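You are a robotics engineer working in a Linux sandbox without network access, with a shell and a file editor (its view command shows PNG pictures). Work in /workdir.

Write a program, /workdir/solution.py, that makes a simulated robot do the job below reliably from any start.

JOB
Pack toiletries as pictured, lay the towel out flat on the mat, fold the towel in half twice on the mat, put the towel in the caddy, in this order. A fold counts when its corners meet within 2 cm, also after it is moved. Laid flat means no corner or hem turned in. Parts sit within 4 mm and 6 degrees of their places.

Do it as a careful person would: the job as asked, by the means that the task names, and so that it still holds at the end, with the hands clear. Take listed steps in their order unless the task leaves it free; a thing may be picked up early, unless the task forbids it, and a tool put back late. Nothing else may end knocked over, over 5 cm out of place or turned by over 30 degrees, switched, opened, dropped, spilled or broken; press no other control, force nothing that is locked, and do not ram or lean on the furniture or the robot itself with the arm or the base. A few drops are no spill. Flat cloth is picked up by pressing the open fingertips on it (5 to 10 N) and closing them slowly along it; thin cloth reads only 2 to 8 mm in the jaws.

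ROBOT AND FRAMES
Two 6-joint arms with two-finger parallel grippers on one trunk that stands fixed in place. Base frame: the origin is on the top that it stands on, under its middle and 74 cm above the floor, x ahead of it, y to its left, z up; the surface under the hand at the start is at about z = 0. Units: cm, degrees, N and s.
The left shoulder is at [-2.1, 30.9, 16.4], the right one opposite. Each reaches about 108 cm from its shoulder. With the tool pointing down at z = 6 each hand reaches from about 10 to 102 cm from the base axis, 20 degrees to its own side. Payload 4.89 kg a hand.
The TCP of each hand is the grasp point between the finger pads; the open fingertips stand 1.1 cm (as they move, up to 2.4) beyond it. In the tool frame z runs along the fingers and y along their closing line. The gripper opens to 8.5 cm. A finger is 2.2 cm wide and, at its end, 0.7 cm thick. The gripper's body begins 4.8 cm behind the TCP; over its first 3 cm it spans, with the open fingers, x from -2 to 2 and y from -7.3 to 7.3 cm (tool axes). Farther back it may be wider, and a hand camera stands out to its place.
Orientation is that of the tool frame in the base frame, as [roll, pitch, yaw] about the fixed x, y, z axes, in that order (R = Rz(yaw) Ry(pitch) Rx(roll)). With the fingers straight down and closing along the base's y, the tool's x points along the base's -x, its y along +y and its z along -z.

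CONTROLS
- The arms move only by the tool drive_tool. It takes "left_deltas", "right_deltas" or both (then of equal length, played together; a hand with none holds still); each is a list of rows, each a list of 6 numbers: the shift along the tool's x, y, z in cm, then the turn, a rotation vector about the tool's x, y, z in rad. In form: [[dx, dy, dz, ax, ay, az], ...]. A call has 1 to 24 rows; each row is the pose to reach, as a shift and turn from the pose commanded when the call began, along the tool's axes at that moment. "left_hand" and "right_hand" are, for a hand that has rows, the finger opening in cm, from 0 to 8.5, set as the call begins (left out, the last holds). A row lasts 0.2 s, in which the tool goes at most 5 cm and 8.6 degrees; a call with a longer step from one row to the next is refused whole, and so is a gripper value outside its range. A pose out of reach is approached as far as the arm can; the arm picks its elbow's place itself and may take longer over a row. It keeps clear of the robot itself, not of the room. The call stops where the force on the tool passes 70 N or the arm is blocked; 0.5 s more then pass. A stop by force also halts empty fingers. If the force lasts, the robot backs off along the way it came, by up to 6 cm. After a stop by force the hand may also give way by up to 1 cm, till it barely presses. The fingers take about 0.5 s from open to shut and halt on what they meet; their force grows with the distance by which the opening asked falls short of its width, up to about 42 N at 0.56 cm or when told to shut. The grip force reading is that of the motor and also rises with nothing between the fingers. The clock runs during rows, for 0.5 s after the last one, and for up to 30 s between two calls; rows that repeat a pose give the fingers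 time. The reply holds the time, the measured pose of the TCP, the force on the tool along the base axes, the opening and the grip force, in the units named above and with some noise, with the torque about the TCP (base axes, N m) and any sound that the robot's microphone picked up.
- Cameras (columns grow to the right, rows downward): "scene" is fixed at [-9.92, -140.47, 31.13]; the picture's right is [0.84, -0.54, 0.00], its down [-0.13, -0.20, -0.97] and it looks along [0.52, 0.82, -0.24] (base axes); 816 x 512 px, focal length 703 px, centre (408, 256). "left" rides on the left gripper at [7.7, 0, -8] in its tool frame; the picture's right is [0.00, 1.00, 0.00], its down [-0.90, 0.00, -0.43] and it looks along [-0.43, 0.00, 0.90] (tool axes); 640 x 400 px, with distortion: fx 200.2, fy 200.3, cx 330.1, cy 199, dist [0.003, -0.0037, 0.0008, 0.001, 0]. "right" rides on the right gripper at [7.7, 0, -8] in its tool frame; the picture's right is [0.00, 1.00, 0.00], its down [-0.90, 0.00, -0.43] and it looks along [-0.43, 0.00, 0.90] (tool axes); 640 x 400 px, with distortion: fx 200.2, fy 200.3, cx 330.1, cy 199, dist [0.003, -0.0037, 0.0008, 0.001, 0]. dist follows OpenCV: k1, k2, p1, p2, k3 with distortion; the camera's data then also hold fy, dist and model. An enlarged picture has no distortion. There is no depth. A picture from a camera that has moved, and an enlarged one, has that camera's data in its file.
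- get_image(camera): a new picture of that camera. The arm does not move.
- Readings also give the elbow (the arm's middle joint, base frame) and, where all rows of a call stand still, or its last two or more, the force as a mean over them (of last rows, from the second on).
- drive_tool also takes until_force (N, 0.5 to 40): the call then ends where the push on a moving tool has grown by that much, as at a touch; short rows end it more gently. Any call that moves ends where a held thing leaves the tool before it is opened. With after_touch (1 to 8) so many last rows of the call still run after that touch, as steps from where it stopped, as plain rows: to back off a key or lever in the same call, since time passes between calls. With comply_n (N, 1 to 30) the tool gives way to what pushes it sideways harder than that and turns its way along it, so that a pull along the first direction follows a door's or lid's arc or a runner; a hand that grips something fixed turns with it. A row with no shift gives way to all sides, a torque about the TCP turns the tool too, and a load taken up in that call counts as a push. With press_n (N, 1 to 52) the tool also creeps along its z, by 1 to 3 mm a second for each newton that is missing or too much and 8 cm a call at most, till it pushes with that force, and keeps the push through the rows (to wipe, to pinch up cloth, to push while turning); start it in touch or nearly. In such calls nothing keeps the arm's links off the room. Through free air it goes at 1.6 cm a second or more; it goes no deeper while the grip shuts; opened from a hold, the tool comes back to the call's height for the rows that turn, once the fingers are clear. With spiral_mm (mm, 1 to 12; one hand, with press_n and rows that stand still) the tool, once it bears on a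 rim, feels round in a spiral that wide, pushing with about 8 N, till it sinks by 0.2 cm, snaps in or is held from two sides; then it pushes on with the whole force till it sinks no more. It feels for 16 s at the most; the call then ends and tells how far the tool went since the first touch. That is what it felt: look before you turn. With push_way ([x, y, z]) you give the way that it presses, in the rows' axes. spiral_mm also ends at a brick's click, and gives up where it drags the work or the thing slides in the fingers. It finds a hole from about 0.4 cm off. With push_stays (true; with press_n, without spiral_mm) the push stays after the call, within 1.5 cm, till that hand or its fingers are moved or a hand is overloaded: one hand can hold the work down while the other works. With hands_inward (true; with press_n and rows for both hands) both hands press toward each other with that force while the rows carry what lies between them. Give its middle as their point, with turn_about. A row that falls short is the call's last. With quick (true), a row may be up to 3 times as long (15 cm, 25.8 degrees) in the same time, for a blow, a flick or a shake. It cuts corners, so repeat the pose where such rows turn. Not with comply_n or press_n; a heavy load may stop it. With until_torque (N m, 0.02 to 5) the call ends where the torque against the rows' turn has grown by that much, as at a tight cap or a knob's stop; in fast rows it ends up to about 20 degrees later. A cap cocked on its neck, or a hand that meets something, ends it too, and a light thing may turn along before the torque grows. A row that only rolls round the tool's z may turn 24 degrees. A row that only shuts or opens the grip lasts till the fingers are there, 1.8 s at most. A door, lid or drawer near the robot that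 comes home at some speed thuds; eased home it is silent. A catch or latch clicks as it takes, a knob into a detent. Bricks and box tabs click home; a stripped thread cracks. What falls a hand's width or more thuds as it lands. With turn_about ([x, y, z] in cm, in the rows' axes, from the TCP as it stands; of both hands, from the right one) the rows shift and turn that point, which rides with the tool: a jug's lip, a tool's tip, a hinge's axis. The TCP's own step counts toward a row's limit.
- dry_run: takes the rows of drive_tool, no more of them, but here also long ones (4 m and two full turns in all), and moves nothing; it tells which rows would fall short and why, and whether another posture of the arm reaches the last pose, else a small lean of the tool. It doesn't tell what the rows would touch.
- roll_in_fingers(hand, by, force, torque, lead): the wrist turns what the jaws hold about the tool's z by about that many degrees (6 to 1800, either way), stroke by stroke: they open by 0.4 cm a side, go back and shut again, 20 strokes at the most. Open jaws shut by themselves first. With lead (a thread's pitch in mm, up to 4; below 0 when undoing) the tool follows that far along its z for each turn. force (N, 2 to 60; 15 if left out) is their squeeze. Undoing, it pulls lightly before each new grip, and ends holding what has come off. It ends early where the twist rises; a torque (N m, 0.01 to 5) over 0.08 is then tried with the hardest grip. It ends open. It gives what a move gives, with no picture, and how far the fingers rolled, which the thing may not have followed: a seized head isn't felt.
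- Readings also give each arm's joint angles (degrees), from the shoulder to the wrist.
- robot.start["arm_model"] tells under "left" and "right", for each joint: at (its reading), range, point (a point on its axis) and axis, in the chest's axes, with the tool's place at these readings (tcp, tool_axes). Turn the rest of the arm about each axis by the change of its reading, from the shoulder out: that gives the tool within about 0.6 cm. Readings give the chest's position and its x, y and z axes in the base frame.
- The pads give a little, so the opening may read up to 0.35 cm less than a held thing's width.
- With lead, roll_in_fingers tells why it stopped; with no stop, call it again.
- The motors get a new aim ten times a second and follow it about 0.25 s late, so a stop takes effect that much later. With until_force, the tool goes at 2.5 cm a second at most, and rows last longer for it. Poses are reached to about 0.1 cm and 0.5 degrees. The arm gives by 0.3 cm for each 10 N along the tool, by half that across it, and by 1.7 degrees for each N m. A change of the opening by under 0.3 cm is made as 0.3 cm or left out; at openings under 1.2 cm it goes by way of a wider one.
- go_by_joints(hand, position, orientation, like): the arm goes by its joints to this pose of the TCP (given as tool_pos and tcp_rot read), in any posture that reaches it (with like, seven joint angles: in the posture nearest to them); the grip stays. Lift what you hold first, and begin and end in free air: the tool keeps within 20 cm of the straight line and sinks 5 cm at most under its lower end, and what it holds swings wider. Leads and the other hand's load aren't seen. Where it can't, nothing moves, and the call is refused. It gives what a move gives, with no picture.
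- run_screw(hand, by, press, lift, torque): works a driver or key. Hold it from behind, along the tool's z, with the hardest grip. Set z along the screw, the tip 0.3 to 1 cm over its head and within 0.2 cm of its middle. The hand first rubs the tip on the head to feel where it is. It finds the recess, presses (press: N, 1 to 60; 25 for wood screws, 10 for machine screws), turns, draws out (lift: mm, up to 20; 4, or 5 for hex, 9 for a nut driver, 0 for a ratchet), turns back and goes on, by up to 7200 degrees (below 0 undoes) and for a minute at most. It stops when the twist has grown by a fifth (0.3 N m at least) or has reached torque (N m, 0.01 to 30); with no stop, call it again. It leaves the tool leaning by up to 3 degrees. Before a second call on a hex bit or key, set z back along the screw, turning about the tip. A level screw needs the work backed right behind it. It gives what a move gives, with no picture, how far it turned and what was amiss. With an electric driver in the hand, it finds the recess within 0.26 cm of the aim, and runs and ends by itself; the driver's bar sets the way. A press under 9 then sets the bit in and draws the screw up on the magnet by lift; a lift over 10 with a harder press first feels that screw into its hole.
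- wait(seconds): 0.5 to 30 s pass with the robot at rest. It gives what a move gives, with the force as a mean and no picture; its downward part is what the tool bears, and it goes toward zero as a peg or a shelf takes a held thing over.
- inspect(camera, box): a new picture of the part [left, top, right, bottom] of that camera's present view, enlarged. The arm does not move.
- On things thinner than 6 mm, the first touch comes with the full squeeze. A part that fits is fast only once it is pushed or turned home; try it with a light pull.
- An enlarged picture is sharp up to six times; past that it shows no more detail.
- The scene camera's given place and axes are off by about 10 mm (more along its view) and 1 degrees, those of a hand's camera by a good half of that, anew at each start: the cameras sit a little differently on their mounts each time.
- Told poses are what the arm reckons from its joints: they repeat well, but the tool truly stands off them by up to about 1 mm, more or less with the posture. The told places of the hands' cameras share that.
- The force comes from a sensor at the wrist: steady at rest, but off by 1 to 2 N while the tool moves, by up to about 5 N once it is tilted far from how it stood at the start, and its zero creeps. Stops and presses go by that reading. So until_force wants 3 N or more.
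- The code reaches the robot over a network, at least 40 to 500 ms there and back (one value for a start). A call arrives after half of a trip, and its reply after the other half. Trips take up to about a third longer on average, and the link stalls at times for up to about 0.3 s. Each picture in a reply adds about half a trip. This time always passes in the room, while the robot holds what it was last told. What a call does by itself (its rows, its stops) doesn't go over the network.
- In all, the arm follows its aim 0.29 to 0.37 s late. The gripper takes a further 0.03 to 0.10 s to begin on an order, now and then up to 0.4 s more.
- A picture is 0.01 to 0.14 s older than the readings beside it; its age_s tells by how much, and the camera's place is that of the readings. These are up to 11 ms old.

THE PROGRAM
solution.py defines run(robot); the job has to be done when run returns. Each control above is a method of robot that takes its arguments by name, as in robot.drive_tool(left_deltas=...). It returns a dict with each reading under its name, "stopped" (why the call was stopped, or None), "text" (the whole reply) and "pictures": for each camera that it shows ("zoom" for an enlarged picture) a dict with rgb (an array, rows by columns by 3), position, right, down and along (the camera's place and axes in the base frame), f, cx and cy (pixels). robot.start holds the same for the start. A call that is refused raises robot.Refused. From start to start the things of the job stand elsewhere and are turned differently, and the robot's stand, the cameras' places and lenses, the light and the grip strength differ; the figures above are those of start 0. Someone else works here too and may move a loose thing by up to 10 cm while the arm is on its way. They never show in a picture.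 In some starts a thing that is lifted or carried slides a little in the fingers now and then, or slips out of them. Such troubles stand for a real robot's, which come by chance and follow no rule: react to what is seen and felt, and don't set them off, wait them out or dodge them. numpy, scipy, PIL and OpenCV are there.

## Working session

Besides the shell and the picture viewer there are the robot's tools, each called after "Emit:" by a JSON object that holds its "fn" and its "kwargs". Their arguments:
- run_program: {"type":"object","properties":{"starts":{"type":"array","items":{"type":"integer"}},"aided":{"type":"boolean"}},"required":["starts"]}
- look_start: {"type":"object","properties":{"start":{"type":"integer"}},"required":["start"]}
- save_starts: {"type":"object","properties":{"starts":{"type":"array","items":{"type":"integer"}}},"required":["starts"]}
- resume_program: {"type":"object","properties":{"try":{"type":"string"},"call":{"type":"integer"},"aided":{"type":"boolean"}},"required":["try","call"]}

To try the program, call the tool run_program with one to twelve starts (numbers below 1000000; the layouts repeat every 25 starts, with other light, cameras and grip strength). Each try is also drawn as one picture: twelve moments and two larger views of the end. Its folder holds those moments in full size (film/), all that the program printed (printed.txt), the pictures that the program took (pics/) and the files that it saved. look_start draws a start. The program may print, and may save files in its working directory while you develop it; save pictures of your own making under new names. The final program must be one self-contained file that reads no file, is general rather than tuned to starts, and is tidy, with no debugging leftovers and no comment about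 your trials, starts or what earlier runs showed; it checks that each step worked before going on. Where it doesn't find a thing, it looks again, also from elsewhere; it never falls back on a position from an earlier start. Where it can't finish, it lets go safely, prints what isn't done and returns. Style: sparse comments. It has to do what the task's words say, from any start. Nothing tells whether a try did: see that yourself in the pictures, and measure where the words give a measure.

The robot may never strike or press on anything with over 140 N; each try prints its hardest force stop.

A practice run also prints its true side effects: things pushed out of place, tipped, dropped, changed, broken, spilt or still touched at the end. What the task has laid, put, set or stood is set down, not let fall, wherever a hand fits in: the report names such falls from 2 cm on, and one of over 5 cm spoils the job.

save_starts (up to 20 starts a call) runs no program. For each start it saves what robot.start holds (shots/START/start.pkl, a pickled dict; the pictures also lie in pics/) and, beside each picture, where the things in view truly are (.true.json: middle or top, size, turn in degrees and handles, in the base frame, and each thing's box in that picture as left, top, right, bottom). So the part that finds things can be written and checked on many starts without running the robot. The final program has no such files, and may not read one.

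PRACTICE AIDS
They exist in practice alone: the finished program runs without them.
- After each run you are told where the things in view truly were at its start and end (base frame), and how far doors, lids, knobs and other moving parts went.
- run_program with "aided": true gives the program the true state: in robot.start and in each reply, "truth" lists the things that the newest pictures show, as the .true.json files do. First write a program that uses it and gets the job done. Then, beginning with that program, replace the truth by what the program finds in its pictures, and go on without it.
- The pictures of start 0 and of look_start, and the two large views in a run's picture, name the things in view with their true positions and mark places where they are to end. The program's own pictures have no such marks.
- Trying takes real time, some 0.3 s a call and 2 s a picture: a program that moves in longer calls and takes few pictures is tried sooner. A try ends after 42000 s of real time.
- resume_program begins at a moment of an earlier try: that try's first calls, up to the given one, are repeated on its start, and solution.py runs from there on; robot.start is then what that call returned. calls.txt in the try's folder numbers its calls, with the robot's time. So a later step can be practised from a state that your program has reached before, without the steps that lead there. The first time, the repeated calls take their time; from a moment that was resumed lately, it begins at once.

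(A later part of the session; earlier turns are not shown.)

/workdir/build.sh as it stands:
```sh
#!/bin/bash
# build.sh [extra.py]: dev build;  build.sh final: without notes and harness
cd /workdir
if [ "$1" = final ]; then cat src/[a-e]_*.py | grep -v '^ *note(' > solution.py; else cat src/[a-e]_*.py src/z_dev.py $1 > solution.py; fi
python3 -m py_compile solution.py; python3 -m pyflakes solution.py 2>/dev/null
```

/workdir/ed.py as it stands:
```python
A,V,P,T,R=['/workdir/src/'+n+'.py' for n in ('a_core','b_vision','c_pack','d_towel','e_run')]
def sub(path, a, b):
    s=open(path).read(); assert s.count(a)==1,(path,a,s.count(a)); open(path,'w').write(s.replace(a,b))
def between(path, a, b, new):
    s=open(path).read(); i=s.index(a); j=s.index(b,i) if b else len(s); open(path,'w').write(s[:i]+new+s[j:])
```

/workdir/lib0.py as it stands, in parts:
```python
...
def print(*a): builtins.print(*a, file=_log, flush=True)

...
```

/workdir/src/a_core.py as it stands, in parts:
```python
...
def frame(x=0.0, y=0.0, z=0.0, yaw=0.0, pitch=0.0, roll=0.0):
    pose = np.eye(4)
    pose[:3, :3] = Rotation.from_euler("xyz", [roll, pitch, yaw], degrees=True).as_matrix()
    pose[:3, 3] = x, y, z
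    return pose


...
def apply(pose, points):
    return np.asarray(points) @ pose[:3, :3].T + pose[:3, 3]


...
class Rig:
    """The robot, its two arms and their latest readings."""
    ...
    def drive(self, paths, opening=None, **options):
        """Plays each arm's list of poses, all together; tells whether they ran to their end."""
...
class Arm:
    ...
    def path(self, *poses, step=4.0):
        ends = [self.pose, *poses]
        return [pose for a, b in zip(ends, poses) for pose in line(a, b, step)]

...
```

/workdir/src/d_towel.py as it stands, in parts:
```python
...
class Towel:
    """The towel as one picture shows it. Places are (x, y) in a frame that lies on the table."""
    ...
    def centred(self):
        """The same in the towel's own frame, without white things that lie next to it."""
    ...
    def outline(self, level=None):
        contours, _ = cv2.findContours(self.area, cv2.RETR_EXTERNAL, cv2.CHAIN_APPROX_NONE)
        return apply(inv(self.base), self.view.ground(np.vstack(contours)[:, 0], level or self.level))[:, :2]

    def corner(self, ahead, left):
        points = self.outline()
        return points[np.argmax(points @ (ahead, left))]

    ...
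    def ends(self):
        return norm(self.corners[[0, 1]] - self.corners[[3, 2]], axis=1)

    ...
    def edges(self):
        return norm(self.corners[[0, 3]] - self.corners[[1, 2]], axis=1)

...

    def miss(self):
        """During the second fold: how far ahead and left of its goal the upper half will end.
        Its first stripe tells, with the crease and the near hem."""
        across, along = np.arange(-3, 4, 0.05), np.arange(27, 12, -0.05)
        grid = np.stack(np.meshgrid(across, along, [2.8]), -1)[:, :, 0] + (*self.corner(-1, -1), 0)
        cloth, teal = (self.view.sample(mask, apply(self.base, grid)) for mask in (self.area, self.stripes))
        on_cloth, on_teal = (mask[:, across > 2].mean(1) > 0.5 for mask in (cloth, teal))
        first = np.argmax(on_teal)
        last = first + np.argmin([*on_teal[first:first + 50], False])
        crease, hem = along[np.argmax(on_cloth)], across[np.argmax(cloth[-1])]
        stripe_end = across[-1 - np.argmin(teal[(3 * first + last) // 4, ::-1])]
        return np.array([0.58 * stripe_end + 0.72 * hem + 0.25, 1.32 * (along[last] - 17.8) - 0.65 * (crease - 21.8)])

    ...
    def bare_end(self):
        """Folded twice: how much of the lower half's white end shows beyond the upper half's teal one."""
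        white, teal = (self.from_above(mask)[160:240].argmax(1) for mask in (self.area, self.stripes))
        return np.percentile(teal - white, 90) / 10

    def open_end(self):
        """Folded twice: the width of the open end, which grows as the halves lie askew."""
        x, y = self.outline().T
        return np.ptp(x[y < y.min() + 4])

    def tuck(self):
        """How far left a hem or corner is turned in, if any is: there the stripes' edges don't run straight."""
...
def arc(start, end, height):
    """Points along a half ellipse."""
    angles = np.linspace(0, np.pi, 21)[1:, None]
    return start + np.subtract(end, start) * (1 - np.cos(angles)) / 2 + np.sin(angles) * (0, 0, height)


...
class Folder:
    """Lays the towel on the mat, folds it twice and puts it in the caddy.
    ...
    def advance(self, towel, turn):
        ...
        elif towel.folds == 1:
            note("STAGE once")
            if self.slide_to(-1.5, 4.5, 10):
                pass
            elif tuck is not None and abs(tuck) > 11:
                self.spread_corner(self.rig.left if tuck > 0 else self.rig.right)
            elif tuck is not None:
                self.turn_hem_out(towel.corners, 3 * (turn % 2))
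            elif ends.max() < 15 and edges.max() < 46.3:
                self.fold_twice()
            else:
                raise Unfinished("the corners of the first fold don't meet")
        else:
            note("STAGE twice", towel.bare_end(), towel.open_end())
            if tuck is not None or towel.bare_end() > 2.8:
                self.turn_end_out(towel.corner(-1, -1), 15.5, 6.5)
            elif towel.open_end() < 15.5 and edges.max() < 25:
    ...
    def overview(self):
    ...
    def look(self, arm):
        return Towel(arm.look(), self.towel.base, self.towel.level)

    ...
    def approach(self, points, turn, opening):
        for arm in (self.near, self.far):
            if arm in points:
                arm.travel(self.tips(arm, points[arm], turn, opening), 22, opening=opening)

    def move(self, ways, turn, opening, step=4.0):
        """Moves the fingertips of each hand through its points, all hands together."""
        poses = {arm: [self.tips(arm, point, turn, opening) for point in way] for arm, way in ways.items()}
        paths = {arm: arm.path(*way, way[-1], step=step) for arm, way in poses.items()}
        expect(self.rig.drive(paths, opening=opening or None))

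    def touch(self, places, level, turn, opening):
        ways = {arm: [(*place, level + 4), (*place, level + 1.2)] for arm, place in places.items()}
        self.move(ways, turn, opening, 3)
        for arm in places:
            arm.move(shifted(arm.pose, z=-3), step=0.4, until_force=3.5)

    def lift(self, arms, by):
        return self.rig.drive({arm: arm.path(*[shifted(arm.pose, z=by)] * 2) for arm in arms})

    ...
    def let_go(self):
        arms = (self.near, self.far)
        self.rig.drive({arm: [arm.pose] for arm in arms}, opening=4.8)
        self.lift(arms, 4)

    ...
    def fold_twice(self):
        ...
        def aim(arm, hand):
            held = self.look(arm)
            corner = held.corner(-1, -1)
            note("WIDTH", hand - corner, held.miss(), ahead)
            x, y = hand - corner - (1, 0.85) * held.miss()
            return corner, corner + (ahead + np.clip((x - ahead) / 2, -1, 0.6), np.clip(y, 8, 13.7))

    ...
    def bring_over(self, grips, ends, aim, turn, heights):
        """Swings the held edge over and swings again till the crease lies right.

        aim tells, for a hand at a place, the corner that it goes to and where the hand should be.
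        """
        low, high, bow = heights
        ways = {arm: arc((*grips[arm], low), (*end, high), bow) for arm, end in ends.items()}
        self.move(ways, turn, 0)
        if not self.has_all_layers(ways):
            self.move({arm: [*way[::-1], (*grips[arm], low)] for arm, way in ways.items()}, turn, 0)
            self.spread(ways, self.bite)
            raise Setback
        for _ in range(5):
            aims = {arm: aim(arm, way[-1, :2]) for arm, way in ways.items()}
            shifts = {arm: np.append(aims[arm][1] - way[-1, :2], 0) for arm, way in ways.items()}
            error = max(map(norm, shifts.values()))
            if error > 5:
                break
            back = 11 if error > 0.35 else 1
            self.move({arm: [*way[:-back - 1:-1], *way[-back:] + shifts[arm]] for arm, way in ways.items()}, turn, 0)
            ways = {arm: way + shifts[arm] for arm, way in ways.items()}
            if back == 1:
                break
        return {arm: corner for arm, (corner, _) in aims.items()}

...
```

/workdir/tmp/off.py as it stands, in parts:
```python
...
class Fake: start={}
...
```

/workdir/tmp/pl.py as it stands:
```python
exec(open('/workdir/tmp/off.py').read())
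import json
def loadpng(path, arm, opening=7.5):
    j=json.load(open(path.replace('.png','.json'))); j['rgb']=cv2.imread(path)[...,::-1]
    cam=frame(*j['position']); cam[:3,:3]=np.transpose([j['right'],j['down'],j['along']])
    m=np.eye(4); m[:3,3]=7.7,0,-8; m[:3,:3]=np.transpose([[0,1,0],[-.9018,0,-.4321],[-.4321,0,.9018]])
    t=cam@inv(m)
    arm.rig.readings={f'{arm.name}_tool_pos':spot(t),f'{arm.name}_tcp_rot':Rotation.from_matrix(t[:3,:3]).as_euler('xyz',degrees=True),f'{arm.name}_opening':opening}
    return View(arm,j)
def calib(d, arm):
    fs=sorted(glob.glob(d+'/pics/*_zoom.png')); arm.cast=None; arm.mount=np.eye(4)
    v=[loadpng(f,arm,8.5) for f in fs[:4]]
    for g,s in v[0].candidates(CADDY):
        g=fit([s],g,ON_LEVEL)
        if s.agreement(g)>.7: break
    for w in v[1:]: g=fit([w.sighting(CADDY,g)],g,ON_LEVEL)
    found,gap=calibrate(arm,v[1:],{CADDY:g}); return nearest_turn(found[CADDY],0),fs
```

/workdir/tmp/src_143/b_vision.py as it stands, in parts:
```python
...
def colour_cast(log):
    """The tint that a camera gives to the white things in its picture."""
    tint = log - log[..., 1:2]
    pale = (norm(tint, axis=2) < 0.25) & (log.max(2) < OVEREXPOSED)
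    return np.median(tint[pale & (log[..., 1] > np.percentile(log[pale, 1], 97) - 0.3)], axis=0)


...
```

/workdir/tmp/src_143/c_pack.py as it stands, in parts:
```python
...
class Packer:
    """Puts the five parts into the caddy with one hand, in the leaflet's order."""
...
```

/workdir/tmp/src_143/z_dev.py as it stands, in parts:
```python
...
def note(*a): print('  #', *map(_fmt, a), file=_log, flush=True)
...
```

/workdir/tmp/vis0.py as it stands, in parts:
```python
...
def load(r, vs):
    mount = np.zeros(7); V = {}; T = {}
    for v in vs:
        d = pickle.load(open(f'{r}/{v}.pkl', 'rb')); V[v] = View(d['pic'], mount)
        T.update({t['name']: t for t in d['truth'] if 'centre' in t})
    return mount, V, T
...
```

```bash
cd /workdir && python3 s2.py 152; python3 tmp/cg.py 152; python3 tmp/sw.py 152
```

```text
59: f f f p0.43 p0.4 @74 once (-0.5 -1.2)(-0.2 -0.6) p0.79 @93 twice (-0.3 0.1)(-0.2 -0.5)(-0.1 -0.8) =0.9 t3.1
309: f f f f p0.4 p0.44 @85 once (-0.2 -0.9)(-0.2 -0.1) p0.96 @104 twice (-0.3 0.6)(-0.2 -0.2)(0.2 -0.7) =1.4 t3.4
311: f f p0.48 p0.41 @58 once (-0.4 -1.1)(0.2 -0.5) p0.89 @77 twice (0.3 0.0)(0.2 -0.6)(0.3 -1.3) =1.3 t3.3
324: f f p0.59 p0.48 @55 once (-0.2 -1.3)(-0.2 -0.7) p1.04 @72 twice (-0.2 0.7)(-0.2 -0.7)(0.4 -0.7) =1.5 t3.5
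616: f f p0.44 p0.44 @58 once (-0.5 -1.1)(-0.1 -0.6) p0.72 @77 twice (0.1 0.1)(-0.2 -0.6)(0.1 -0.8) =0.9 t3.2
705: f f p0.4 p0.44 @55 once (-0.8 -1.3)(-0.3 -0.6) p0.8 @74 twice (-0.2 0.1)(-0.4 -0.7)(-0.3 -0.7) =0.8 t3.2
708: f STOP@32 STOP@32 f p0.6 p0.68 @55 once (0.1 -0.8)(-0.7 -0.2) p1.27 @74 twice (-0.8 0.5)(-0.7 -0.2)(-0.3 -0.6) =1.2 t3.6
710: f f p0.41 p0.44 @56 once (-2.9 -2.8)(-0.2 -0.7) p0.81 @75 twice (1.1 0.3)(-0.2 -0.7)(-1.2 -0.4) =2.4 t3.7
712: f f p0.57 p0.48 @58 once (-0.7 -1.4)(-0.1 -0.7) p1.15 @77 twice (0.0 0.2)(-0.1 -0.7)(0.2 -1.0) =1.2 t3.2
718: f f p0.44 p0.59 @59 once (-0.1 -1.1)(-0.3 -0.4) p1.21 @80 twice (-0.3 0.2)(-0.3 -0.5)(0.5 -0.8) =1.3 t3.5
729: f f p0.4 p0.48 @55 once (-0.8 -1.4)(0.2 -0.8) p1.07 @74 twice (0.5 -0.3)(0.0 -0.7)(0.6 -1.7) =1.8 t3.2
766: f f p0.44 p0.65 @56 once (-0.4 -1.1)(-0.2 -0.5) p0.83 @75 twice (0.0 0.1)(-0.1 -0.5)(0.2 -0.9) =1.0 t3.4
152_309 c0 (-0.3  0.6) c2 (-0.2 -0.2) c3 ( 0.2 -0.7) up (13.5  0.6) lo (13.6 -1.1) 1.6 |
152_311 c0 ( 0.3 -0.0) c2 ( 0.2 -0.6) c3 ( 0.2 -1.3) up (13.7 -0.1) lo (13.9 -0.8) 0.8 |
152_324 c0 (-0.2  0.7) c2 (-0.2 -0.7) c3 ( 0.4 -0.7) up (13.7  1.3) lo (13.6 -1.1) 2.4 |
152_59 c0 (-0.3  0.1) c2 (-0.2 -0.5) c3 (-0.2 -0.8) up (13.4  0.1) lo (13.4 -1.3) 1.3 |
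152_616 c0 ( 0.1  0.1) c2 (-0.2 -0.6) c3 ( 0.1 -0.8) up (13.7  0.1) lo (13.5 -1.3) 1.5 |
152_705 c0 (-0.2  0.1) c2 (-0.4 -0.7) c3 (-0.3 -0.7) up (13.3  0.1) lo (13.3 -1.4) 1.5 |
152_708 c0 (-0.8  0.5) c2 (-0.7 -0.2) c3 (-0.3 -0.6) up (13.0  0.2) lo (13.3 -1.2) 1.4 |
152_710 c0 ( 1.1  0.3) c2 (-0.2 -0.7) c3 (-1.2 -0.4) up (12.7  1.5) lo (13.6 -1.1) 2.7 |
152_712 c0 ( 0.0  0.2) c2 (-0.1 -0.7) c3 ( 0.2 -1.0) up (13.6  0.2) lo (13.4 -1.5) 1.6 |
152_718 c0 (-0.2  0.2) c2 (-0.3 -0.5) c3 ( 0.5 -0.8) up (13.4  0.5) lo (13.5 -0.8) 1.3 |
152_729 c0 ( 0.5 -0.3) c2 (-0.0 -0.7) c3 ( 0.5 -1.7) up (14.1 -0.3) lo (13.4 -1.7) 1.6 |
152_766 c0 ( 0.0  0.1) c2 (-0.1 -0.5) c3 ( 0.2 -0.9) up (13.5 -0.2) lo (13.6 -1.3) 1.2 |
152_309 [h9.8 c21.2 f19.0 w2.35 m-1.1] [h10.9 c21.9 f20.1 w2.40 m-0.2]
152_311 [h9.8 c21.0 f18.5 w2.25 m-1.5] [h11.2 c21.9 f20.0 w2.40 m-0.3]
152_324 [h9.9 c21.7 f20.3 w2.30 m0.4]
152_59 [h9.9 c21.4 f19.4 w2.30 m-0.7] [h10.4 c21.6 f19.8 w2.35 m-0.3]
152_616 [h9.6 c21.6 f19.2 w2.30 m-1.1] [h10.6 c22.1 f20.2 w2.40 m-0.1]
152_705 [h10.0 c21.8 f19.5 w2.35 m-0.9] [h10.7 c22.0 f20.2 w2.35 m0.0]
152_708 [h10.0 c21.4 f19.8 w2.35 m-0.2] [h10.2 c21.6 f19.9 w2.40 m-0.2]
152_710 [h10.1 c22.4 f21.5 w2.55 m1.2] [h9.0 c21.4 f19.9 w2.20 m0.1]
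152_712 [h10.3 c22.5 f21.5 w2.45 m1.3] [h9.3 c21.9 f20.3 w2.35 m0.2]
152_718 [h9.8 c21.3 f19.1 w2.40 m-1.2] [h10.7 c21.6 f19.5 w2.35 m-0.7] [h11.5 c21.9 f20.0 w2.35 m-0.2]
152_729 [h10.5 c22.6 f21.2 w2.35 m0.9] [h9.6 c22.2 f20.4 w2.40 m0.0]
152_766 [h9.8 c21.4 f19.0 w2.30 m-1.2] [h10.9 c21.9 f19.9 w2.35 m-0.3]
```

```bash
cd /workdir && grep -n "" runs/152_start710/log.txt | sed -n '/look_closely/,/STAGE once/p' | cut -c1-230 | head -64; grep -n "^3[0-3] " runs/152_start708/log.txt | cut -c1-330
```

```text
73:w039_look_closely_r
74:  # closely [ 13.42 -22.2 ] [0.   0.25]
75:w040_look_closely_l
76:  # closely [13.48 21.17] [-0.21  0.35]
77:41 touch l t=104.2 p=[52.77, -14.33, 3.71] r=[179.8, -0.3, 88.0] F=[0.3, -0.2, 0.5] o=4.85 g=0.1 {'right_hand': 4.8, 'left_hand': 4.8}  
78:41 touch r t=104.2 p=[51.6, -52.89, 3.7] r=[-179.8, 0.1, -91.7] F=[0.1, 0.4, 0.0] o=4.81 g=0.1 {'right_hand': 4.8, 'left_hand': 4.8}  
79:42 touch r t=105.8 p=[51.6, -52.91, 2.67] r=[-179.8, 0.1, -91.7] F=[-0.6, 0.7, 2.7] o=4.85 g=0.4 {'until_force': 3.5} STOP row 5 (right hand): touch 
80:43 touch l t=107.6 p=[52.81, -14.39, 2.7] r=[179.9, -0.3, 88.0] F=[-0.3, 0.1, 2.4] o=4.85 g=0.2 {'until_force': 3.5} STOP row 5 (left hand): touch 
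81:44 pinch l t=110.3 p=[52.8, -14.38, 2.92] r=[179.8, -0.1, 87.9] F=[-1.5, 0.2, 6.9] o=0.41 g=42.6 {'press_n': 7, 'right_hand': 0.0, 'left_hand': 0.0}  
82:44 pinch r t=110.3 p=[51.61, -52.93, 2.95] r=[-179.4, -0.2, -91.6] F=[0.2, 1.4, 6.7] o=0.44 g=42.8 {'press_n': 7, 'right_hand': 0.0, 'left_hand': 0.0}  
83:      = towel [[30.6, -9.5, 0.5], [29.2, -53.6, 0.4], [52.9, -55.5, 0.3], [54.6, -12.1, 0.4]] 2.3 0.96
84:45 lift l t=111.5 p=[52.8, -14.33, 3.17] r=[179.8, -0.2, 87.9] F=[0.2, -0.4, 0.7] o=0.41 g=42.5   
85:45 lift r t=111.5 p=[51.61, -52.87, 3.28] r=[-179.8, -0.2, -91.7] F=[-0.2, 0.5, 0.7] o=0.44 g=42.8   
86:      = towel [[30.7, -9.5, 0.5], [29.2, -53.6, 0.4], [52.8, -55.4, 0.3], [54.7, -12.1, 0.4]] 2.6 0.96
87:46 bring_over l t=116.5 p=[36.41, -13.26, 5.53] r=[-179.9, -0.1, 88.4] F=[0.0, -0.5, 0.2] o=0.41 g=42.7   
88:46 bring_over r t=116.5 p=[36.55, -52.25, 5.5] r=[180.0, 0.4, -91.7] F=[-0.1, 0.5, 0.0] o=0.44 g=43.2   
89:      = towel [[30.6, -9.5, 0.5], [29.2, -53.6, 0.4], [37.5, -54.7, 1.9], [37.8, -11.0, 1.8]] 4.7 0.5
90:w047_aim_r
91:  # WIDTH r [7.31 1.62] 13.43
92:w048_aim_l
93:  # WIDTH l [ 6.46 -3.43] 13.54
94:49 bring_over l t=118.3 p=[36.29, -12.99, 5.42] r=[180.0, 0.0, 88.3] F=[0.3, -2.0, 0.1] o=0.41 g=42.8   
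95:49 bring_over r t=118.3 p=[36.53, -52.53, 5.48] r=[180.0, -0.1, -91.8] F=[-0.2, 2.3, 0.1] o=0.44 g=42.6   
96:      = towel [[30.5, -9.5, 0.5], [29.2, -53.6, 0.4], [37.5, -54.8, 1.9], [37.8, -10.8, 1.7]] 4.7 0.5
97:50 let_go l t=119.7 p=[36.28, -12.99, 5.41] r=[180.0, 0.0, 88.3] F=[0.1, -0.3, 0.1] o=4.85 g=0.0 {'right_hand': 4.8, 'left_hand': 4.8}  
98:50 let_go r t=119.7 p=[36.53, -52.54, 5.48] r=[180.0, -0.1, -91.8] F=[-0.2, 0.5, 0.1] o=4.85 g=0.0 {'right_hand': 4.8, 'left_hand': 4.8}  
99:      = towel [[30.5, -9.5, 0.5], [29.2, -53.6, 0.4], [37.8, -54.5, 1.7], [37.8, -11.3, 1.8]] 4.1 0.5
100:51 lift l t=121.1 p=[36.27, -12.96, 9.47] r=[180.0, 0.0, 88.3] F=[0.1, -0.1, -0.3] o=4.85 g=0.2   
101:51 lift r t=121.1 p=[36.53, -52.54, 9.45] r=[-179.9, -0.1, -91.8] F=[-0.3, 0.5, -0.4] o=4.85 g=0.0   
102:52 rake l t=124.7 p=[41.2, -17.61, 8.26] r=[179.9, 0.0, 178.2] F=[-0.5, 0.1, -0.1] o=8.03 g=0.0 {'left_hand': 8.0, 'right_hand': 8.0}  
103:52 rake r t=124.7 p=[40.7, -47.43, 8.28] r=[179.8, -0.3, 178.4] F=[0.0, 0.1, -0.6] o=8.03 g=0.0 {'left_hand': 8.0, 'right_hand': 8.0}  
104:53 rake l t=130.3 p=[30.47, -17.37, 6.42] r=[-180.0, 0.1, 178.6] F=[0.4, 0.1, -0.1] o=8.03 g=0.0 {'left_hand': 8.0, 'right_hand': 8.0}  
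105:53 rake r t=130.3 p=[29.92, -47.19, 6.44] r=[179.3, -4.3, 178.5] F=[-0.3, -0.1, -0.4] o=8.03 g=0.1 {'left_hand': 8.0, 'right_hand': 8.0}  
106:      = towel [[30.5, -9.5, 0.5], [29.2, -53.6, 0.5], [29.0, -54.3, 1.3], [27.6, -12.3, 0.4]] 2.1 0.52
107:54 rake l t=131.5 p=[30.45, -17.39, 7.21] r=[179.9, 0.0, 178.6] F=[0.1, -0.1, -0.3] o=8.03 g=0.0   
108:54 rake r t=131.5 p=[29.93, -47.19, 7.14] r=[179.3, -4.3, 178.5] F=[-0.1, 0.3, -0.8] o=8.03 g=0.1   
109:55 park l t=137.2 p=[35.98, 45.09, 31.74] r=[-180.0, 0.3, -180.0] F=[0.2, -0.1, 0.3] o=8.03 g=0.0   
110:56 overview r t=140.3 p=[41.59, -28.76, 27.96] r=[180.0, -0.1, 179.9] F=[0.1, 0.5, -0.2] o=8.51 g=0.1 {'right_hand': 8.5}  
111:w057_overview_r
112:  # jog 0.00
113:  # sides [14.36 13.67] [42.04 44.24] None [-3.08 -0.52  0.    0.84]
114:  # STAGE once
116:w059_look_closely_r
117:  # closely [-4.6 23.6] [-0.25  0.13]
118:60 touch r t=145.2 p=[35.54, -13.89, 3.94] r=[-180.0, -0.1, -178.9] F=[-0.1, 0.6, 0.0] o=6.03 g=0.1 {'right_hand': 6.0}  
119:61 touch r t=147.0 p=[35.53, -13.91, 2.64] r=[-179.8, -0.1, -179.0] F=[-0.4, 0.3, 2.1] o=6.03 g=0.3 {'until_force': 3.5} STOP row 6 (right hand): touch 
120:62 pinch r t=149.4 p=[35.62, -13.88, 3.06] r=[179.9, 0.2, -179.0] F=[0.8, 1.9, 7.5] o=0.81 g=39.7 {'press_n': 7, 'right_hand': 0.0}  
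121:      = towel [[31.9, -10.2, 0.4], [29.1, -51.4, 0.5], [29.0, -52.1, 1.3], [30.5, -9.9, 0.4]] 3.1 0.49
122:63 lift r t=150.6 p=[35.52, -13.89, 3.42] r=[-179.9, -0.1, -179.0] F=[0.4, -0.4, 0.7] o=0.81 g=39.1   
123:      = towel [[31.8, -10.3, 0.4], [29.1, -51.4, 0.5], [29.0, -52.1, 1.3], [30.4, -9.9, 0.7]] 3.4 0.48
124:64 bring_over r t=155.6 p=[35.49, -42.09, 7.51] r=[180.0, 0.1, -178.9] F=[0.2, 0.4, 0.0] o=0.81 g=38.5   
125:      = towel [[31.3, -39.1, 3.4], [29.1, -51.4, 0.5], [29.0, -52.1, 1.3], [30.2, -38.1, 4.9]] 7.4 0.28
126:w065_aim_r
127:  # WIDTH [ 6.82 10.16] [1.01 1.23] 6.79
128:66 bring_over r t=161.2 p=[35.14, -43.09, 7.44] r=[180.0, 0.2, -178.9] F=[-0.3, -0.1, -0.3] o=0.81 g=38.3   
129:      = towel [[31.0, -40.2, 3.3], [29.1, -51.4, 0.5], [29.0, -52.1, 1.3], [29.9, -39.1, 4.8]] 7.4 0.28
130:w067_aim_r
131:  # WIDTH [6.3  9.04] [0.37 0.1 ] 6.79
132:68 bring_over r t=162.8 p=[35.13, -43.09, 7.55] r=[180.0, 0.2, -178.9] F=[0.1, 0.4, -0.3] o=0.81 g=38.3   
133:      = towel [[31.0, -40.2, 3.5], [29.1, -51.4, 0.5], [29.0, -52.1, 1.3], [30.0, -39.1, 4.9]] 7.5 0.28
134:69 let_go l t=164.2 p=[35.98, 45.08, 31.74] r=[-180.0, 0.3, -180.0] F=[0.1, -0.1, 0.3] o=4.85 g=0.0 {'right_hand': 4.8, 'left_hand': 4.8}  
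135:69 let_go r t=164.2 p=[35.13, -43.09, 7.54] r=[180.0, 0.2, -178.9] F=[-0.2, 0.0, -0.2] o=4.81 g=0.0 {'right_hand': 4.8, 'left_hand': 4.8}  
136:      = towel [[30.2, -51.1, 2.2], [29.1, -51.4, 0.4], [28.9, -52.1, 1.0], [27.9, -51.8, 1.8]] 3.7 0.28
137:70 lift l t=165.5 p=[35.96, 45.07, 35.77] r=[-180.0, 0.3, -180.0] F=[0.0, 0.2, -0.5] o=4.85 g=0.0   
58:30 touch r t=73.9 p=[38.48, -8.73, 2.06] r=[179.7, 0.1, -86.8] F=[0.0, 0.0, 1.9] o=7.56 g=0.9 {'until_force': 3.5} STOP row 5 (right hand): touch 
59:31 draw l t=79.2 p=[41.75, 4.61, 2.02] r=[179.8, 0.4, 89.9] F=[-0.4, -0.9, 5.3] o=7.51 g=2.9 {'press_n': 5}  
60:31 draw r t=79.2 p=[41.62, -21.88, 1.95] r=[179.8, 0.1, -89.9] F=[0.0, -1.2, 5.5] o=7.6 g=1.6 {'press_n': 5}  
62:32 lift l t=80.4 p=[41.72, 4.62, 6.8] r=[179.8, 0.4, 89.9] F=[-0.1, -0.1, -0.5] o=7.4 g=0.1  STOP row 3 (left hand): the held thing left the tool; the commanded pose is now the measured one 
63:32 lift r t=80.4 p=[41.51, -21.83, 6.74] r=[179.8, 0.2, -89.9] F=[0.0, 0.2, -0.2] o=7.51 g=0.1  STOP row 3 (left hand): the held thing left the tool; the commanded pose is now the measured one 
64:33 park l t=85.3 p=[35.96, 47.17, 32.04] r=[-179.8, -0.1, 179.8] F=[0.0, -0.4, -0.3] o=7.4 g=0.0   
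```

```bash
cd /workdir && cat > tmp/v.py <<'EOF'
exec(open('/workdir/tmp/pl.py').read())
ims=[pickle.load(open(p,'rb'))['pic']['rgb'][...,::-1] for p in sys.argv[1:]]
h=500
cv2.imwrite('tmp/m.jpg',np.vstack([np.hstack([cv2.resize(i,(800,h)) for i in (ims+[ims[0]*0])[k:k+2]]) for k in range(0,len(ims),2)]))
EOF
python3 tmp/v.py runs/152_start710/w048_aim_l.pkl runs/152_start710/w057_overview_r.pkl
```

```text
(no output)
```

View /workdir/tmp/m.jpg

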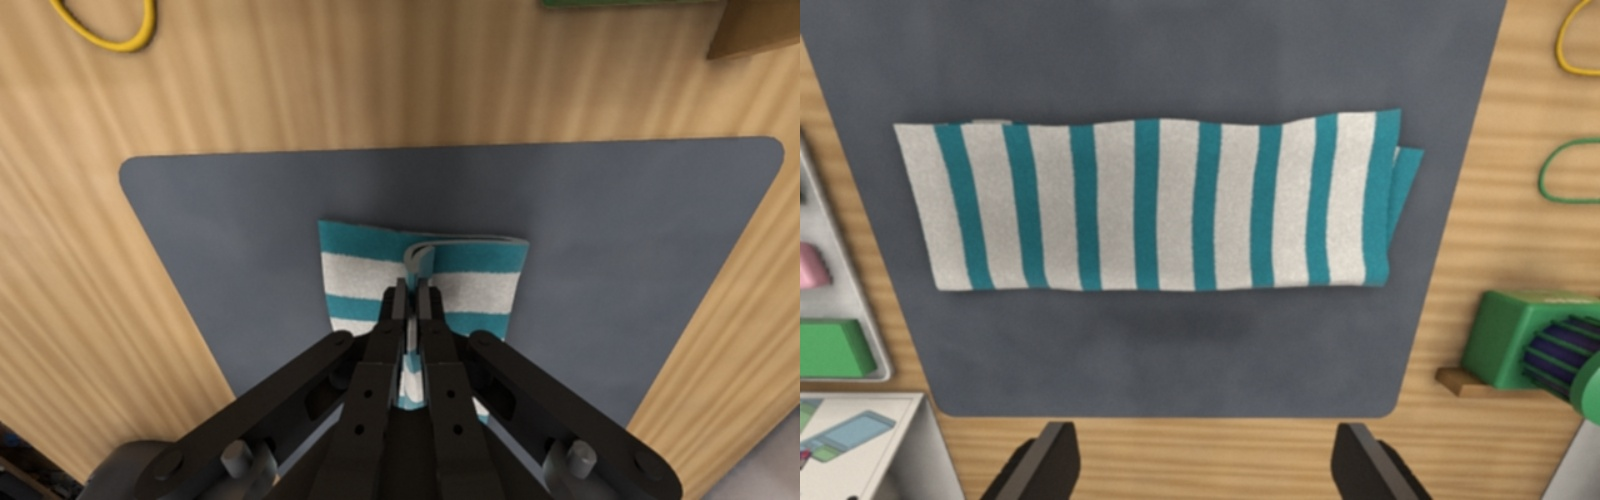

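```bash
cd /workdir && cat > tmp/f1.py <<'EOF'
import sys,glob,re,ast,numpy as np
lo=int(sys.argv[1]); rows=[]
for d in sorted(glob.glob('runs/*_start*'),key=lambda s:int(s[5:].split('_')[0])):
    r=int(d[5:].split('_')[0])
    if r<lo: continue
    try: L=open(d+'/log.txt').read().split('\n')
    except Exception: continue
    c=None; side=None; flat=False
    for l in L:
        if l.startswith('      = towel'): c=np.array(ast.literal_eval(l[l.index('[['):l.index(']]')+2]))
        if '# sides' in l: side=l
        if 'STAGE flat' in l: flat=True
        if '# STAGE once' in l and c is not None and ' None ' in side and flat:
            a,b=(c[3]-c[0])[:2],(c[2]-c[1])[:2]; rows.append((d,a,b,side)); break
print(len(rows))
E=np.array([np.r_[a,b] for _,a,b,_ in rows]); print(np.median(E,0),E.std(0))
for d,a,b,s in rows:
    if max(np.linalg.norm(a),np.linalg.norm(b))>float(sys.argv[2]): print(d,a.round(1),b.round(1),s[9:45])
EOF
python3 tmp/f1.py 110 1.85
```

```text
71
[-0.4 -1.2 -0.2 -0.6] [0.43568733 0.36678717 0.24985614 0.24550714]
runs/121_start323 [-0.6 -1.8] [ 0.1 -0.9]  [13.43 13.57] [44.86 43.81] None [-
runs/121_start319 [-1.3 -1.7] [-0.3 -0.5]  [12.39 13.79] [44.66 45.04] None [-
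runs/144_start741 [-0.3 -2.3] [ 0.3 -0.8]  [13.48 13.38] [44.9  43.85] None [-
runs/144_start729 [-1.2 -1.8] [ 0.1 -1.4]  [12.94 13.58] [45.47 44.45] None [-
runs/144_start710 [-1.1 -1.9] [ 0.1 -1.1]  [12.83 13.62] [44.9  44.05] None [-
runs/144_start705 [-1.4 -1.7] [ 0.  -1.2]  [14.16 13.74] [44.03 44.55] None [-
runs/144_start766 [-1.2 -2.2] [ 0.1 -1. ]  [12.48 13.61] [45.2  44.57] None [-
runs/144_start712 [-0.8 -1.9] [ 0.1 -1.1]  [13.26 13.49] [45.1  44.17] None [-
runs/152_start710 [-2.9 -2.8] [-0.2 -0.7]  [14.36 13.67] [42.04 44.24] None [-
```

```bash
cd /workdir && python3 tmp/f1.py 40 2.2; grep -l "stroke = \[(11.3, 7), (11.3, 2.3), (10.3, 1.5), (6.8, 1.5), (5.5, 2.4), (4, 2.9), (0.5, 2.9), (0.5, 6)\]" runs/*/solution.py | cut -d/ -f2 | cut -d_ -f1 | sort -n | uniq -c | tr '\n' ' '
```

```text
71
[-0.4 -1.2 -0.2 -0.6] [0.43568733 0.36678717 0.24985614 0.24550714]
runs/144_start741 [-0.3 -2.3] [ 0.3 -0.8]  [13.48 13.38] [44.9  43.85] None [-
runs/144_start705 [-1.4 -1.7] [ 0.  -1.2]  [14.16 13.74] [44.03 44.55] None [-
runs/144_start766 [-1.2 -2.2] [ 0.1 -1. ]  [12.48 13.61] [45.2  44.57] None [-
runs/152_start710 [-2.9 -2.8] [-0.2 -0.7]  [14.36 13.67] [42.04 44.24] None [-
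      6 038       1 039       1 040       1 041       1 042       1 043       1 044       1 045      10 046       1 047      12 048       1 049       1 050      12 051      12 052       1 053       1 054       1 055       1 056       1 057       1 058       1 059       6 060       1 061       1 062       1 063       1 064       1 065       1 066       1 067       1 068       1 069       1 070       1 071       1 072       1 073      12 074       1 075       1 076      12 077       1 078       1 079       1 080       1 081       1 082       1 083       1 084       1 085       1 086       1 087       1 088       1 089       1 090       1 091       1 092       1 093      12 094      12 095       2 100      12 101      12 102       8 103       4 104       8 105      12 106      12 107      12 108       1 109       1 110       1 111       1 112      12 113       1 114       1 115       1 116       1 117       1 118       4 119       1 120      12 121       1 122      12 123       3 124       8 125       8 126       8 127       8 128      10 129       1 130       8 131      12 132      12 133       1 134       1 135       1 136       1 137       1 138       1 139       1 140      10 141      12 142      12 143       8 144       6 145       3 146       6 147      12 148       1 149       1 150       1 151      12 152 
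```

```bash
cd /workdir && cat > tmp/rs.py <<'EOF'
import glob, re
def restore(robot, d):
    d = '/workdir/runs/' + d
    rig = Rig(robot); f = Folder(rig, Packer(rig.right))
    L = open(d + '/log.txt').read()
    m = [float(v) for v in re.search(r'# mat \[(.*)\]', L).group(1).split()]; f.mat = frame(*m)
    for arm in (rig.left, rig.right):
        ws = sorted(glob.glob(d + '/w*_%s.pkl' % arm.name[0]))
        arm.mount = pickle.load(open(ws[-1], 'rb'))['mount']
        arm.cast = colour_cast(np.log(cv2.GaussianBlur(pickle.load(open(ws[0], 'rb'))['pic']['rgb'].astype(np.float32), (0, 0), .8) + 6))
    arms = (rig.left, rig.right)
    f.near, f.far = arms if f.mat[1, 3] > 2 else arms[::-1]
    return rig, f
EOF
cat tmp/rs.py - > tmp/x21.py <<'EOF'
def dev_run(robot):
    rig, f = restore(robot, '152_start710')
    t = f.overview(); arms = (f.near, f.far); B = 3.4
    grips = {arm: t.corner(-1, arm.side) + (3.5, -4.5 * arm.side) for arm in arms}
    f.approach({arm: (*g, 6) for arm, g in grips.items()}, 90, B)
    f.touch(grips, 1.0, 90, B)
    rig.drive({arm: [arm.pose] * 2 for arm in arms}, opening=0, press_n=5)
    f.lift(arms, 0.6)
    f.move({arm: arc((*g, 1.5), (g[0] + 22, g[1], 3), 7) for arm, g in grips.items()}, 90, 0)
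    for arm in arms: arm.look()
    f.let_go()
    t = f.overview(); note('sides', t.ends, t.edges, t.tuck())
EOF
./build.sh tmp/x21.py
```

```text
(no output)
```

Emit:
{"fn": "resume_program", "kwargs": {"try": "152_start710", "call": 57, "aided": true}}

```text
start 710: the program ran to its end; ended at 181 s after 18 calls; force stops 0; side effects: none; picture: runs/153_start710/film.png
truly, at the start (base frame, cm): caddy middle [33.9, -93.4, 1.6], turned -89.0 degrees; soap dish middle [32.1, -69.2, 1.3], turned -90.0 degrees; pink soap middle [40.6, -69.3, 1.6], turned -85.0 degrees; travel shampoo middle [46.6, -77.4, 5.1], turned 0.0 degrees; soap dish lid middle [48.9, -69.3, 1.5], turned -90.0 degrees; shampoo cap middle [35.6, -77.4, 1.3], turned 90.0 degrees; towel middle [31.8, -20.9, 0.4], its own corners [[19.0, 2.7, 0.6], [16.7, -41.3, 0.4], [44.2, -43.8, 0.4], [46.3, -0.2, 0.3]], 100% lying open; mat top [38.5, -33.0, 0.2], turned -90.0 degrees; caddy top [29.2, -93.5, 0.4], turned -89.0 degrees; mosquito trap middle [47.0, 4.5, 6.8], turned -90.0 degrees; emergency lantern middle [47.3, 16.4, 7.5], turned -90.0 degrees; green lead middle [32.0, 13.8, 0.2]; white toiletry tray middle [40.6, -71.8, 0.6], turned -90.0 degrees; wifi router middle [48.1, 27.8, 7.3], turned -90.0 degrees; yellow lead middle [22.5, 10.3, 0.2]; green small plug middle [34.2, 28.5, 0.5], turned 0.0 degrees
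truly, at the end (base frame, cm): caddy middle [33.9, -93.4, 1.6], turned -89.0 degrees; soap dish middle [32.1, -69.2, 1.3], turned -90.0 degrees; pink soap middle [40.6, -69.3, 1.6], turned -85.0 degrees; travel shampoo middle [46.6, -77.4, 5.1], turned 0.0 degrees; soap dish lid middle [48.9, -69.3, 1.5], turned -90.0 degrees; shampoo cap middle [35.6, -77.4, 1.3], turned 90.0 degrees; towel middle [53.4, -32.4, 1.4], its own corners [[52.6, -9.3, 2.6], [52.6, -52.3, 2.3], [53.1, -53.8, 3.5], [50.8, -11.4, 2.2]], 34% lying open; mat top [38.5, -33.0, 0.2], turned -90.0 degrees; caddy top [29.2, -93.5, 0.4], turned -89.0 degrees; battery pack middle [47.1, 61.2, 6.9], turned -90.0 degrees; charging chart middle [63.9, 39.0, 18.7], turned -90.0 degrees; wifi router middle [48.1, 27.8, 7.3], turned -90.0 degrees; green small plug middle [34.2, 28.5, 0.5], turned 0.0 degrees; green wide plug middle [29.8, 28.7, 0.5], turned 0.0 degrees; yellow small plug middle [24.7, 24.2, 0.6], turned 0.0 degrees; emergency lantern middle [47.3, 16.4, 7.5], turned -90.0 degrees
```

```bash
cd /workdir && cut -c1-170 runs/153_start710/log.txt | grep -v "^      = [^t]" | tail -24; python3 tmp/v.py $(ls runs/153_start710/w*.pkl | tail -3)
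```

```text
      = towel [[30.5, -9.5, 0.5], [29.2, -53.7, 0.5], [29.0, -54.2, 1.6], [27.6, -12.3, 0.4]] 2.1 0.52
8 touch l t=159.7 p=[31.5, -16.99, 3.19] r=[179.9, -0.1, 91.0] F=[-0.1, 0.1, 2.1] o=3.4 g=0.5 {'until_force': 3.5} STOP row 6 (left hand): touch 
      = towel [[30.5, -9.5, 0.5], [29.2, -53.7, 0.5], [29.0, -54.2, 1.6], [27.6, -12.3, 0.7]] 2.1 0.52
9 dev_run l t=161.5 p=[31.51, -17.0, 3.38] r=[179.7, 0.0, 90.8] F=[1.1, -2.4, 4.4] o=0.81 g=41.2 {'press_n': 5, 'right_hand': 0.0, 'left_hand': 0.0}  
9 dev_run r t=161.5 p=[32.51, -50.06, 3.33] r=[179.8, -0.1, -89.1] F=[-1.0, 1.1, 3.7] o=0.63 g=30.9 {'press_n': 5, 'right_hand': 0.0, 'left_hand': 0.0}  
      = towel [[29.7, -10.0, 1.3], [30.9, -53.5, 0.5], [30.0, -53.7, 1.9], [28.1, -13.2, 0.6]] 3.8 0.47
10 lift l t=162.7 p=[31.51, -16.99, 3.73] r=[179.8, -0.2, 90.8] F=[0.3, -1.3, 0.1] o=0.81 g=41.5   
10 lift r t=162.7 p=[32.52, -50.03, 3.76] r=[179.8, 0.0, -89.0] F=[0.1, 1.6, -0.2] o=0.59 g=29.7   
      = towel [[29.5, -10.1, 1.5], [30.9, -53.4, 0.6], [29.9, -53.6, 2.1], [28.1, -13.2, 0.7]] 4.2 0.46
11 dev_run l t=167.7 p=[53.47, -16.4, 5.37] r=[179.8, -0.1, 91.2] F=[-0.2, -1.8, 1.0] o=0.81 g=41.4   
11 dev_run r t=167.7 p=[54.4, -49.61, 5.43] r=[-179.9, -0.1, -89.0] F=[0.1, 1.7, 0.7] o=0.55 g=28.1   
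      = towel [[51.7, -9.4, 3.4], [52.8, -52.9, 1.8], [51.9, -53.2, 3.4], [50.5, -12.1, 1.9]] 5.3 0.29
w012_dev_run_r
w013_dev_run_l
14 let_go l t=169.9 p=[53.47, -16.41, 5.39] r=[-179.7, -0.2, 91.2] F=[0.3, -0.3, 0.5] o=4.81 g=0.2 {'right_hand': 4.8, 'left_hand': 4.8}  
14 let_go r t=169.9 p=[54.41, -49.61, 5.42] r=[-179.9, -0.1, -89.0] F=[-0.2, 0.5, -0.2] o=4.85 g=0.1 {'right_hand': 4.8, 'left_hand': 4.8}  
      = towel [[52.6, -9.3, 2.6], [52.6, -52.3, 2.3], [53.1, -53.8, 3.5], [50.8, -11.4, 2.2]] 3.8 0.34
15 lift l t=171.3 p=[53.42, -16.37, 9.35] r=[-179.8, -0.1, 91.2] F=[0.2, -0.1, -0.4] o=4.81 g=0.2   
15 lift r t=171.3 p=[54.37, -49.61, 9.41] r=[-179.9, -0.1, -89.0] F=[-0.1, 0.3, -0.4] o=4.85 g=0.0   
16 park l t=176.7 p=[35.76, 45.02, 31.72] r=[-179.8, 0.2, -179.8] F=[0.2, -0.7, 0.3] o=4.81 g=0.0   
17 overview r t=181.1 p=[41.52, -28.81, 28.02] r=[-179.9, -0.3, -180.0] F=[0.1, 0.1, -0.2] o=8.51 g=0.1 {'right_hand': 8.5}  
w018_overview_r
  # jog 13.04
  # sides [8.7  6.46] [44.28 46.68] -11.90
```

View /workdir/tmp/m.jpg

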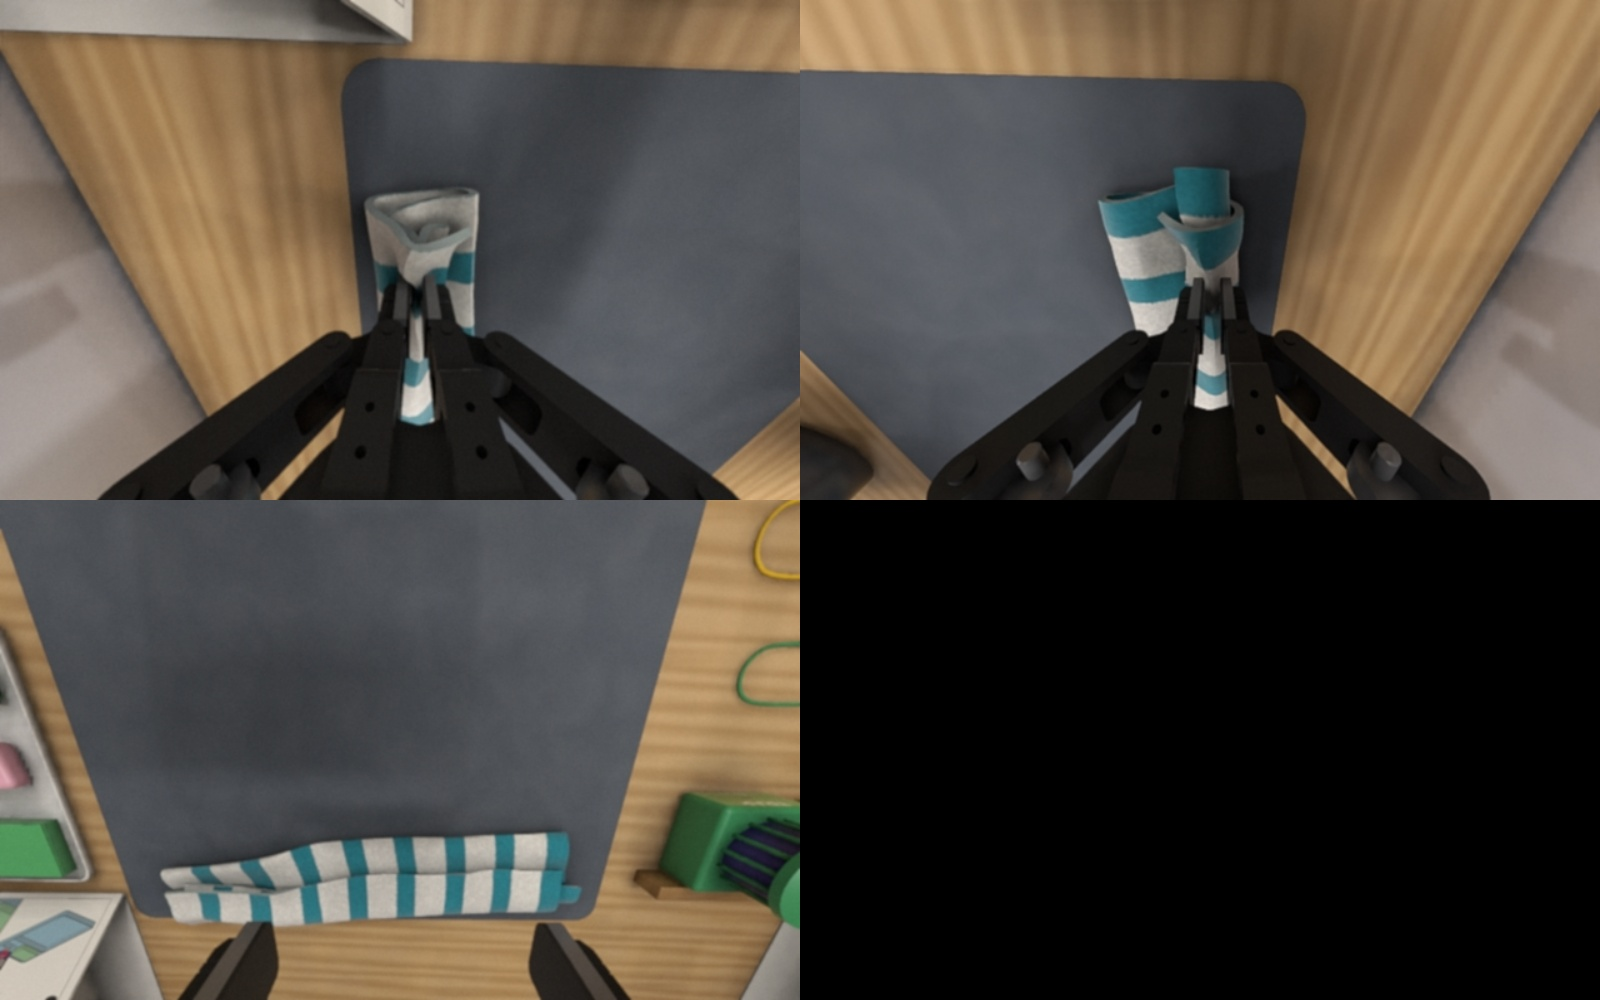

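```bash
cd /workdir && cat > tmp/sp.py <<'EOF'
exec(open('/workdir/tmp/pl.py').read())
import re,ast
from multiprocessing import Pool
rig=Rig(Fake())
def one(d):
    out=[]
    if not os.path.exists(d+'/log.txt'): return out
    L=open(d+'/log.txt').read().split('\n')
    for i,l in enumerate(L):
        if l.startswith('w') and '_overview_' in l and i+3<len(L) and re.search('STAGE (once|twice)',L[i+3]) and ' None ' in L[i+2] and os.path.exists(f'{d}/{l}.pkl'):
            arm=rig.left if l.endswith('l') else rig.right
            v=load(f'{d}/{l}.pkl',arm); T=Towel(v,frame(30,v.told[1,3]-4,0,0)).centred()
            tw=[x for x in v.d['truth'] if x['name']=='towel']
            if not tw: continue
            c=apply(inv(T.base),np.array(tw[0]['own_corners']))[:,:2]
            out.append((d,l,T.folds,c,T.outline(),T.ends,T.edges,T.open_end(),T.bare_end()))
    return out
if __name__=='__main__':
    ds=[d for d in sorted(glob.glob('runs/*_start*')) if int(d[5:8])>=110]
    R=sum(Pool(6).map(one,ds),[]); pickle.dump(R,open('tmp/sp.pkl','wb')); print(len(R))
EOF
python3 tmp/sp.py; cat > tmp/sp2.py <<'EOF'
import pickle,numpy as np
from numpy.linalg import norm
np.set_printoptions(precision=1,suppress=True,linewidth=200)
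R=pickle.load(open('tmp/sp.pkl','rb'))
def gap(o,a,l,k=.4): return norm(o[np.argmax(o@(a,k*l))]-o[np.argmax(o@(k*a,l))])
rows=[(max(gap(o,-1,1),gap(o,-1,-1)),d[5:],c[3]-c[0],c[2]-c[1],e,g) for d,l,f,c,o,e,g,_,_ in R if f==1]
for r in sorted(rows,key=lambda r:-r[0])[:10]: print('%.2f'%r[0],*r[1:])
print(len(rows),np.percentile([r[0] for r in rows],[10,50,90]))
rows=[(max(gap(o,-1,-1),gap(o,1,-1)),gap(o,-1,-1).round(1),d[5:],max(norm(a-b) for a in c for b in c).round(1),oe.round(1),be) for d,l,f,c,o,e,g,oe,be in R if f==2]
for r in sorted(rows,key=lambda r:-r[0])[:8]: print('%.2f'%r[0],*r[1:])
print(len(rows))
for r in sorted(rows,key=lambda r:-r[3])[:10]: print('%.2f'%r[0],*r[1:])
EOF
python3 tmp/sp2.py
```

```text
146
4.08 152_start710 [-3.  -2.7] [-0.2 -0.7] [14.4 13.7] [42.  44.2]
2.58 144_start766 [-1.2 -2.2] [ 0.1 -1. ] [12.5 13.6] [45.2 44.6]
2.22 121_start319 [-1.4 -1.6] [-0.3 -0.5] [12.4 13.8] [44.7 45. ]
2.08 144_start729 [-1.2 -1.8] [ 0.1 -1.4] [12.9 13.6] [45.5 44.4]
2.01 118_start411 [-0.9 -1.8] [-0.2 -0.4] [12.4 14. ] [44.6 44.8]
1.95 144_start710 [-1.1 -1.9] [ 0.1 -1.1] [12.8 13.6] [44.9 44. ]
1.95 144_start705 [-1.5 -1.6] [-0.  -1.2] [14.2 13.7] [44.  44.6]
1.52 144_start708 [-0.6 -1.5] [-0.  -0.8] [13.3 13.5] [44.2 44.1]
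1.49 121_start323 [-0.6 -1.8] [ 0.1 -0.9] [13.4 13.6] [44.9 43.8]
1.48 144_start712 [-0.8 -1.9] [ 0.1 -1.1] [13.3 13.5] [45.1 44.2]
73 [0.2 0.8 1.5]
2.46 1.5 121_start319 1.6 14.9 1.3
2.32 2.3 148_start718 2.3 14.5 0.1
2.01 2.0 141_start322 1.7 14.6 0.9
1.93 0.6 144_start729 1.5 14.4 1.4
1.86 1.5 119_start319 1.6 14.7 1.3
1.82 1.2 121_start307 1.1 14.5 1.010000000000001
1.78 0.9 148_start726 1.3 14.3 1.3
1.78 1.2 118_start411 1.1 14.2 1.1
73
0.30 0.2 152_start710 2.4 15.0 1.3
2.32 2.3 148_start718 2.3 14.5 0.1
0.16 0.2 121_start315 1.9 13.9 0.8
1.41 1.4 144_start741 1.9 14.1 0.8
0.42 0.4 152_start729 1.8 14.2 0.3
1.41 1.4 119_start302 1.7 14.1 1.0
1.68 1.6 121_start312 1.7 14.5 0.9100000000000008
1.27 1.3 121_start323 1.7 14.4 0.6
2.01 2.0 141_start322 1.7 14.6 0.9
0.46 0.5 145_start729 1.7 13.9 0.7
```

```bash
cd /workdir && cat > tmp/e.py <<'EOF'
from ed import *
sub(T,"x, y = hand - corner - (1, 0.85) * held.miss()","x, y = hand - corner - held.miss()")
sub(T,"back = 11 if error > 0.35 else 1","back = 11 if error > 0.3 else 1")
sub(T,'''    def miss(self):
''','''    def stagger(self, left):
        """Folded once: how far apart the two corners at one end lie, if both show in the outline."""
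        return norm(self.corner(-1, 0.4 * left) - self.corner(-0.4, left))

    def miss(self):
''')
sub(T,"elif ends.max() < 15 and edges.max() < 46.3:","elif ends.max() < 15 and edges.max() < 46.3 and max(map(towel.stagger, (-1, 1))) < 3:")
EOF
PYTHONPATH=. python3 tmp/e.py; ./build.sh; df -h /workdir | tail -1
```

```text
/dev/vda        252G   20G   62G  25% /
```

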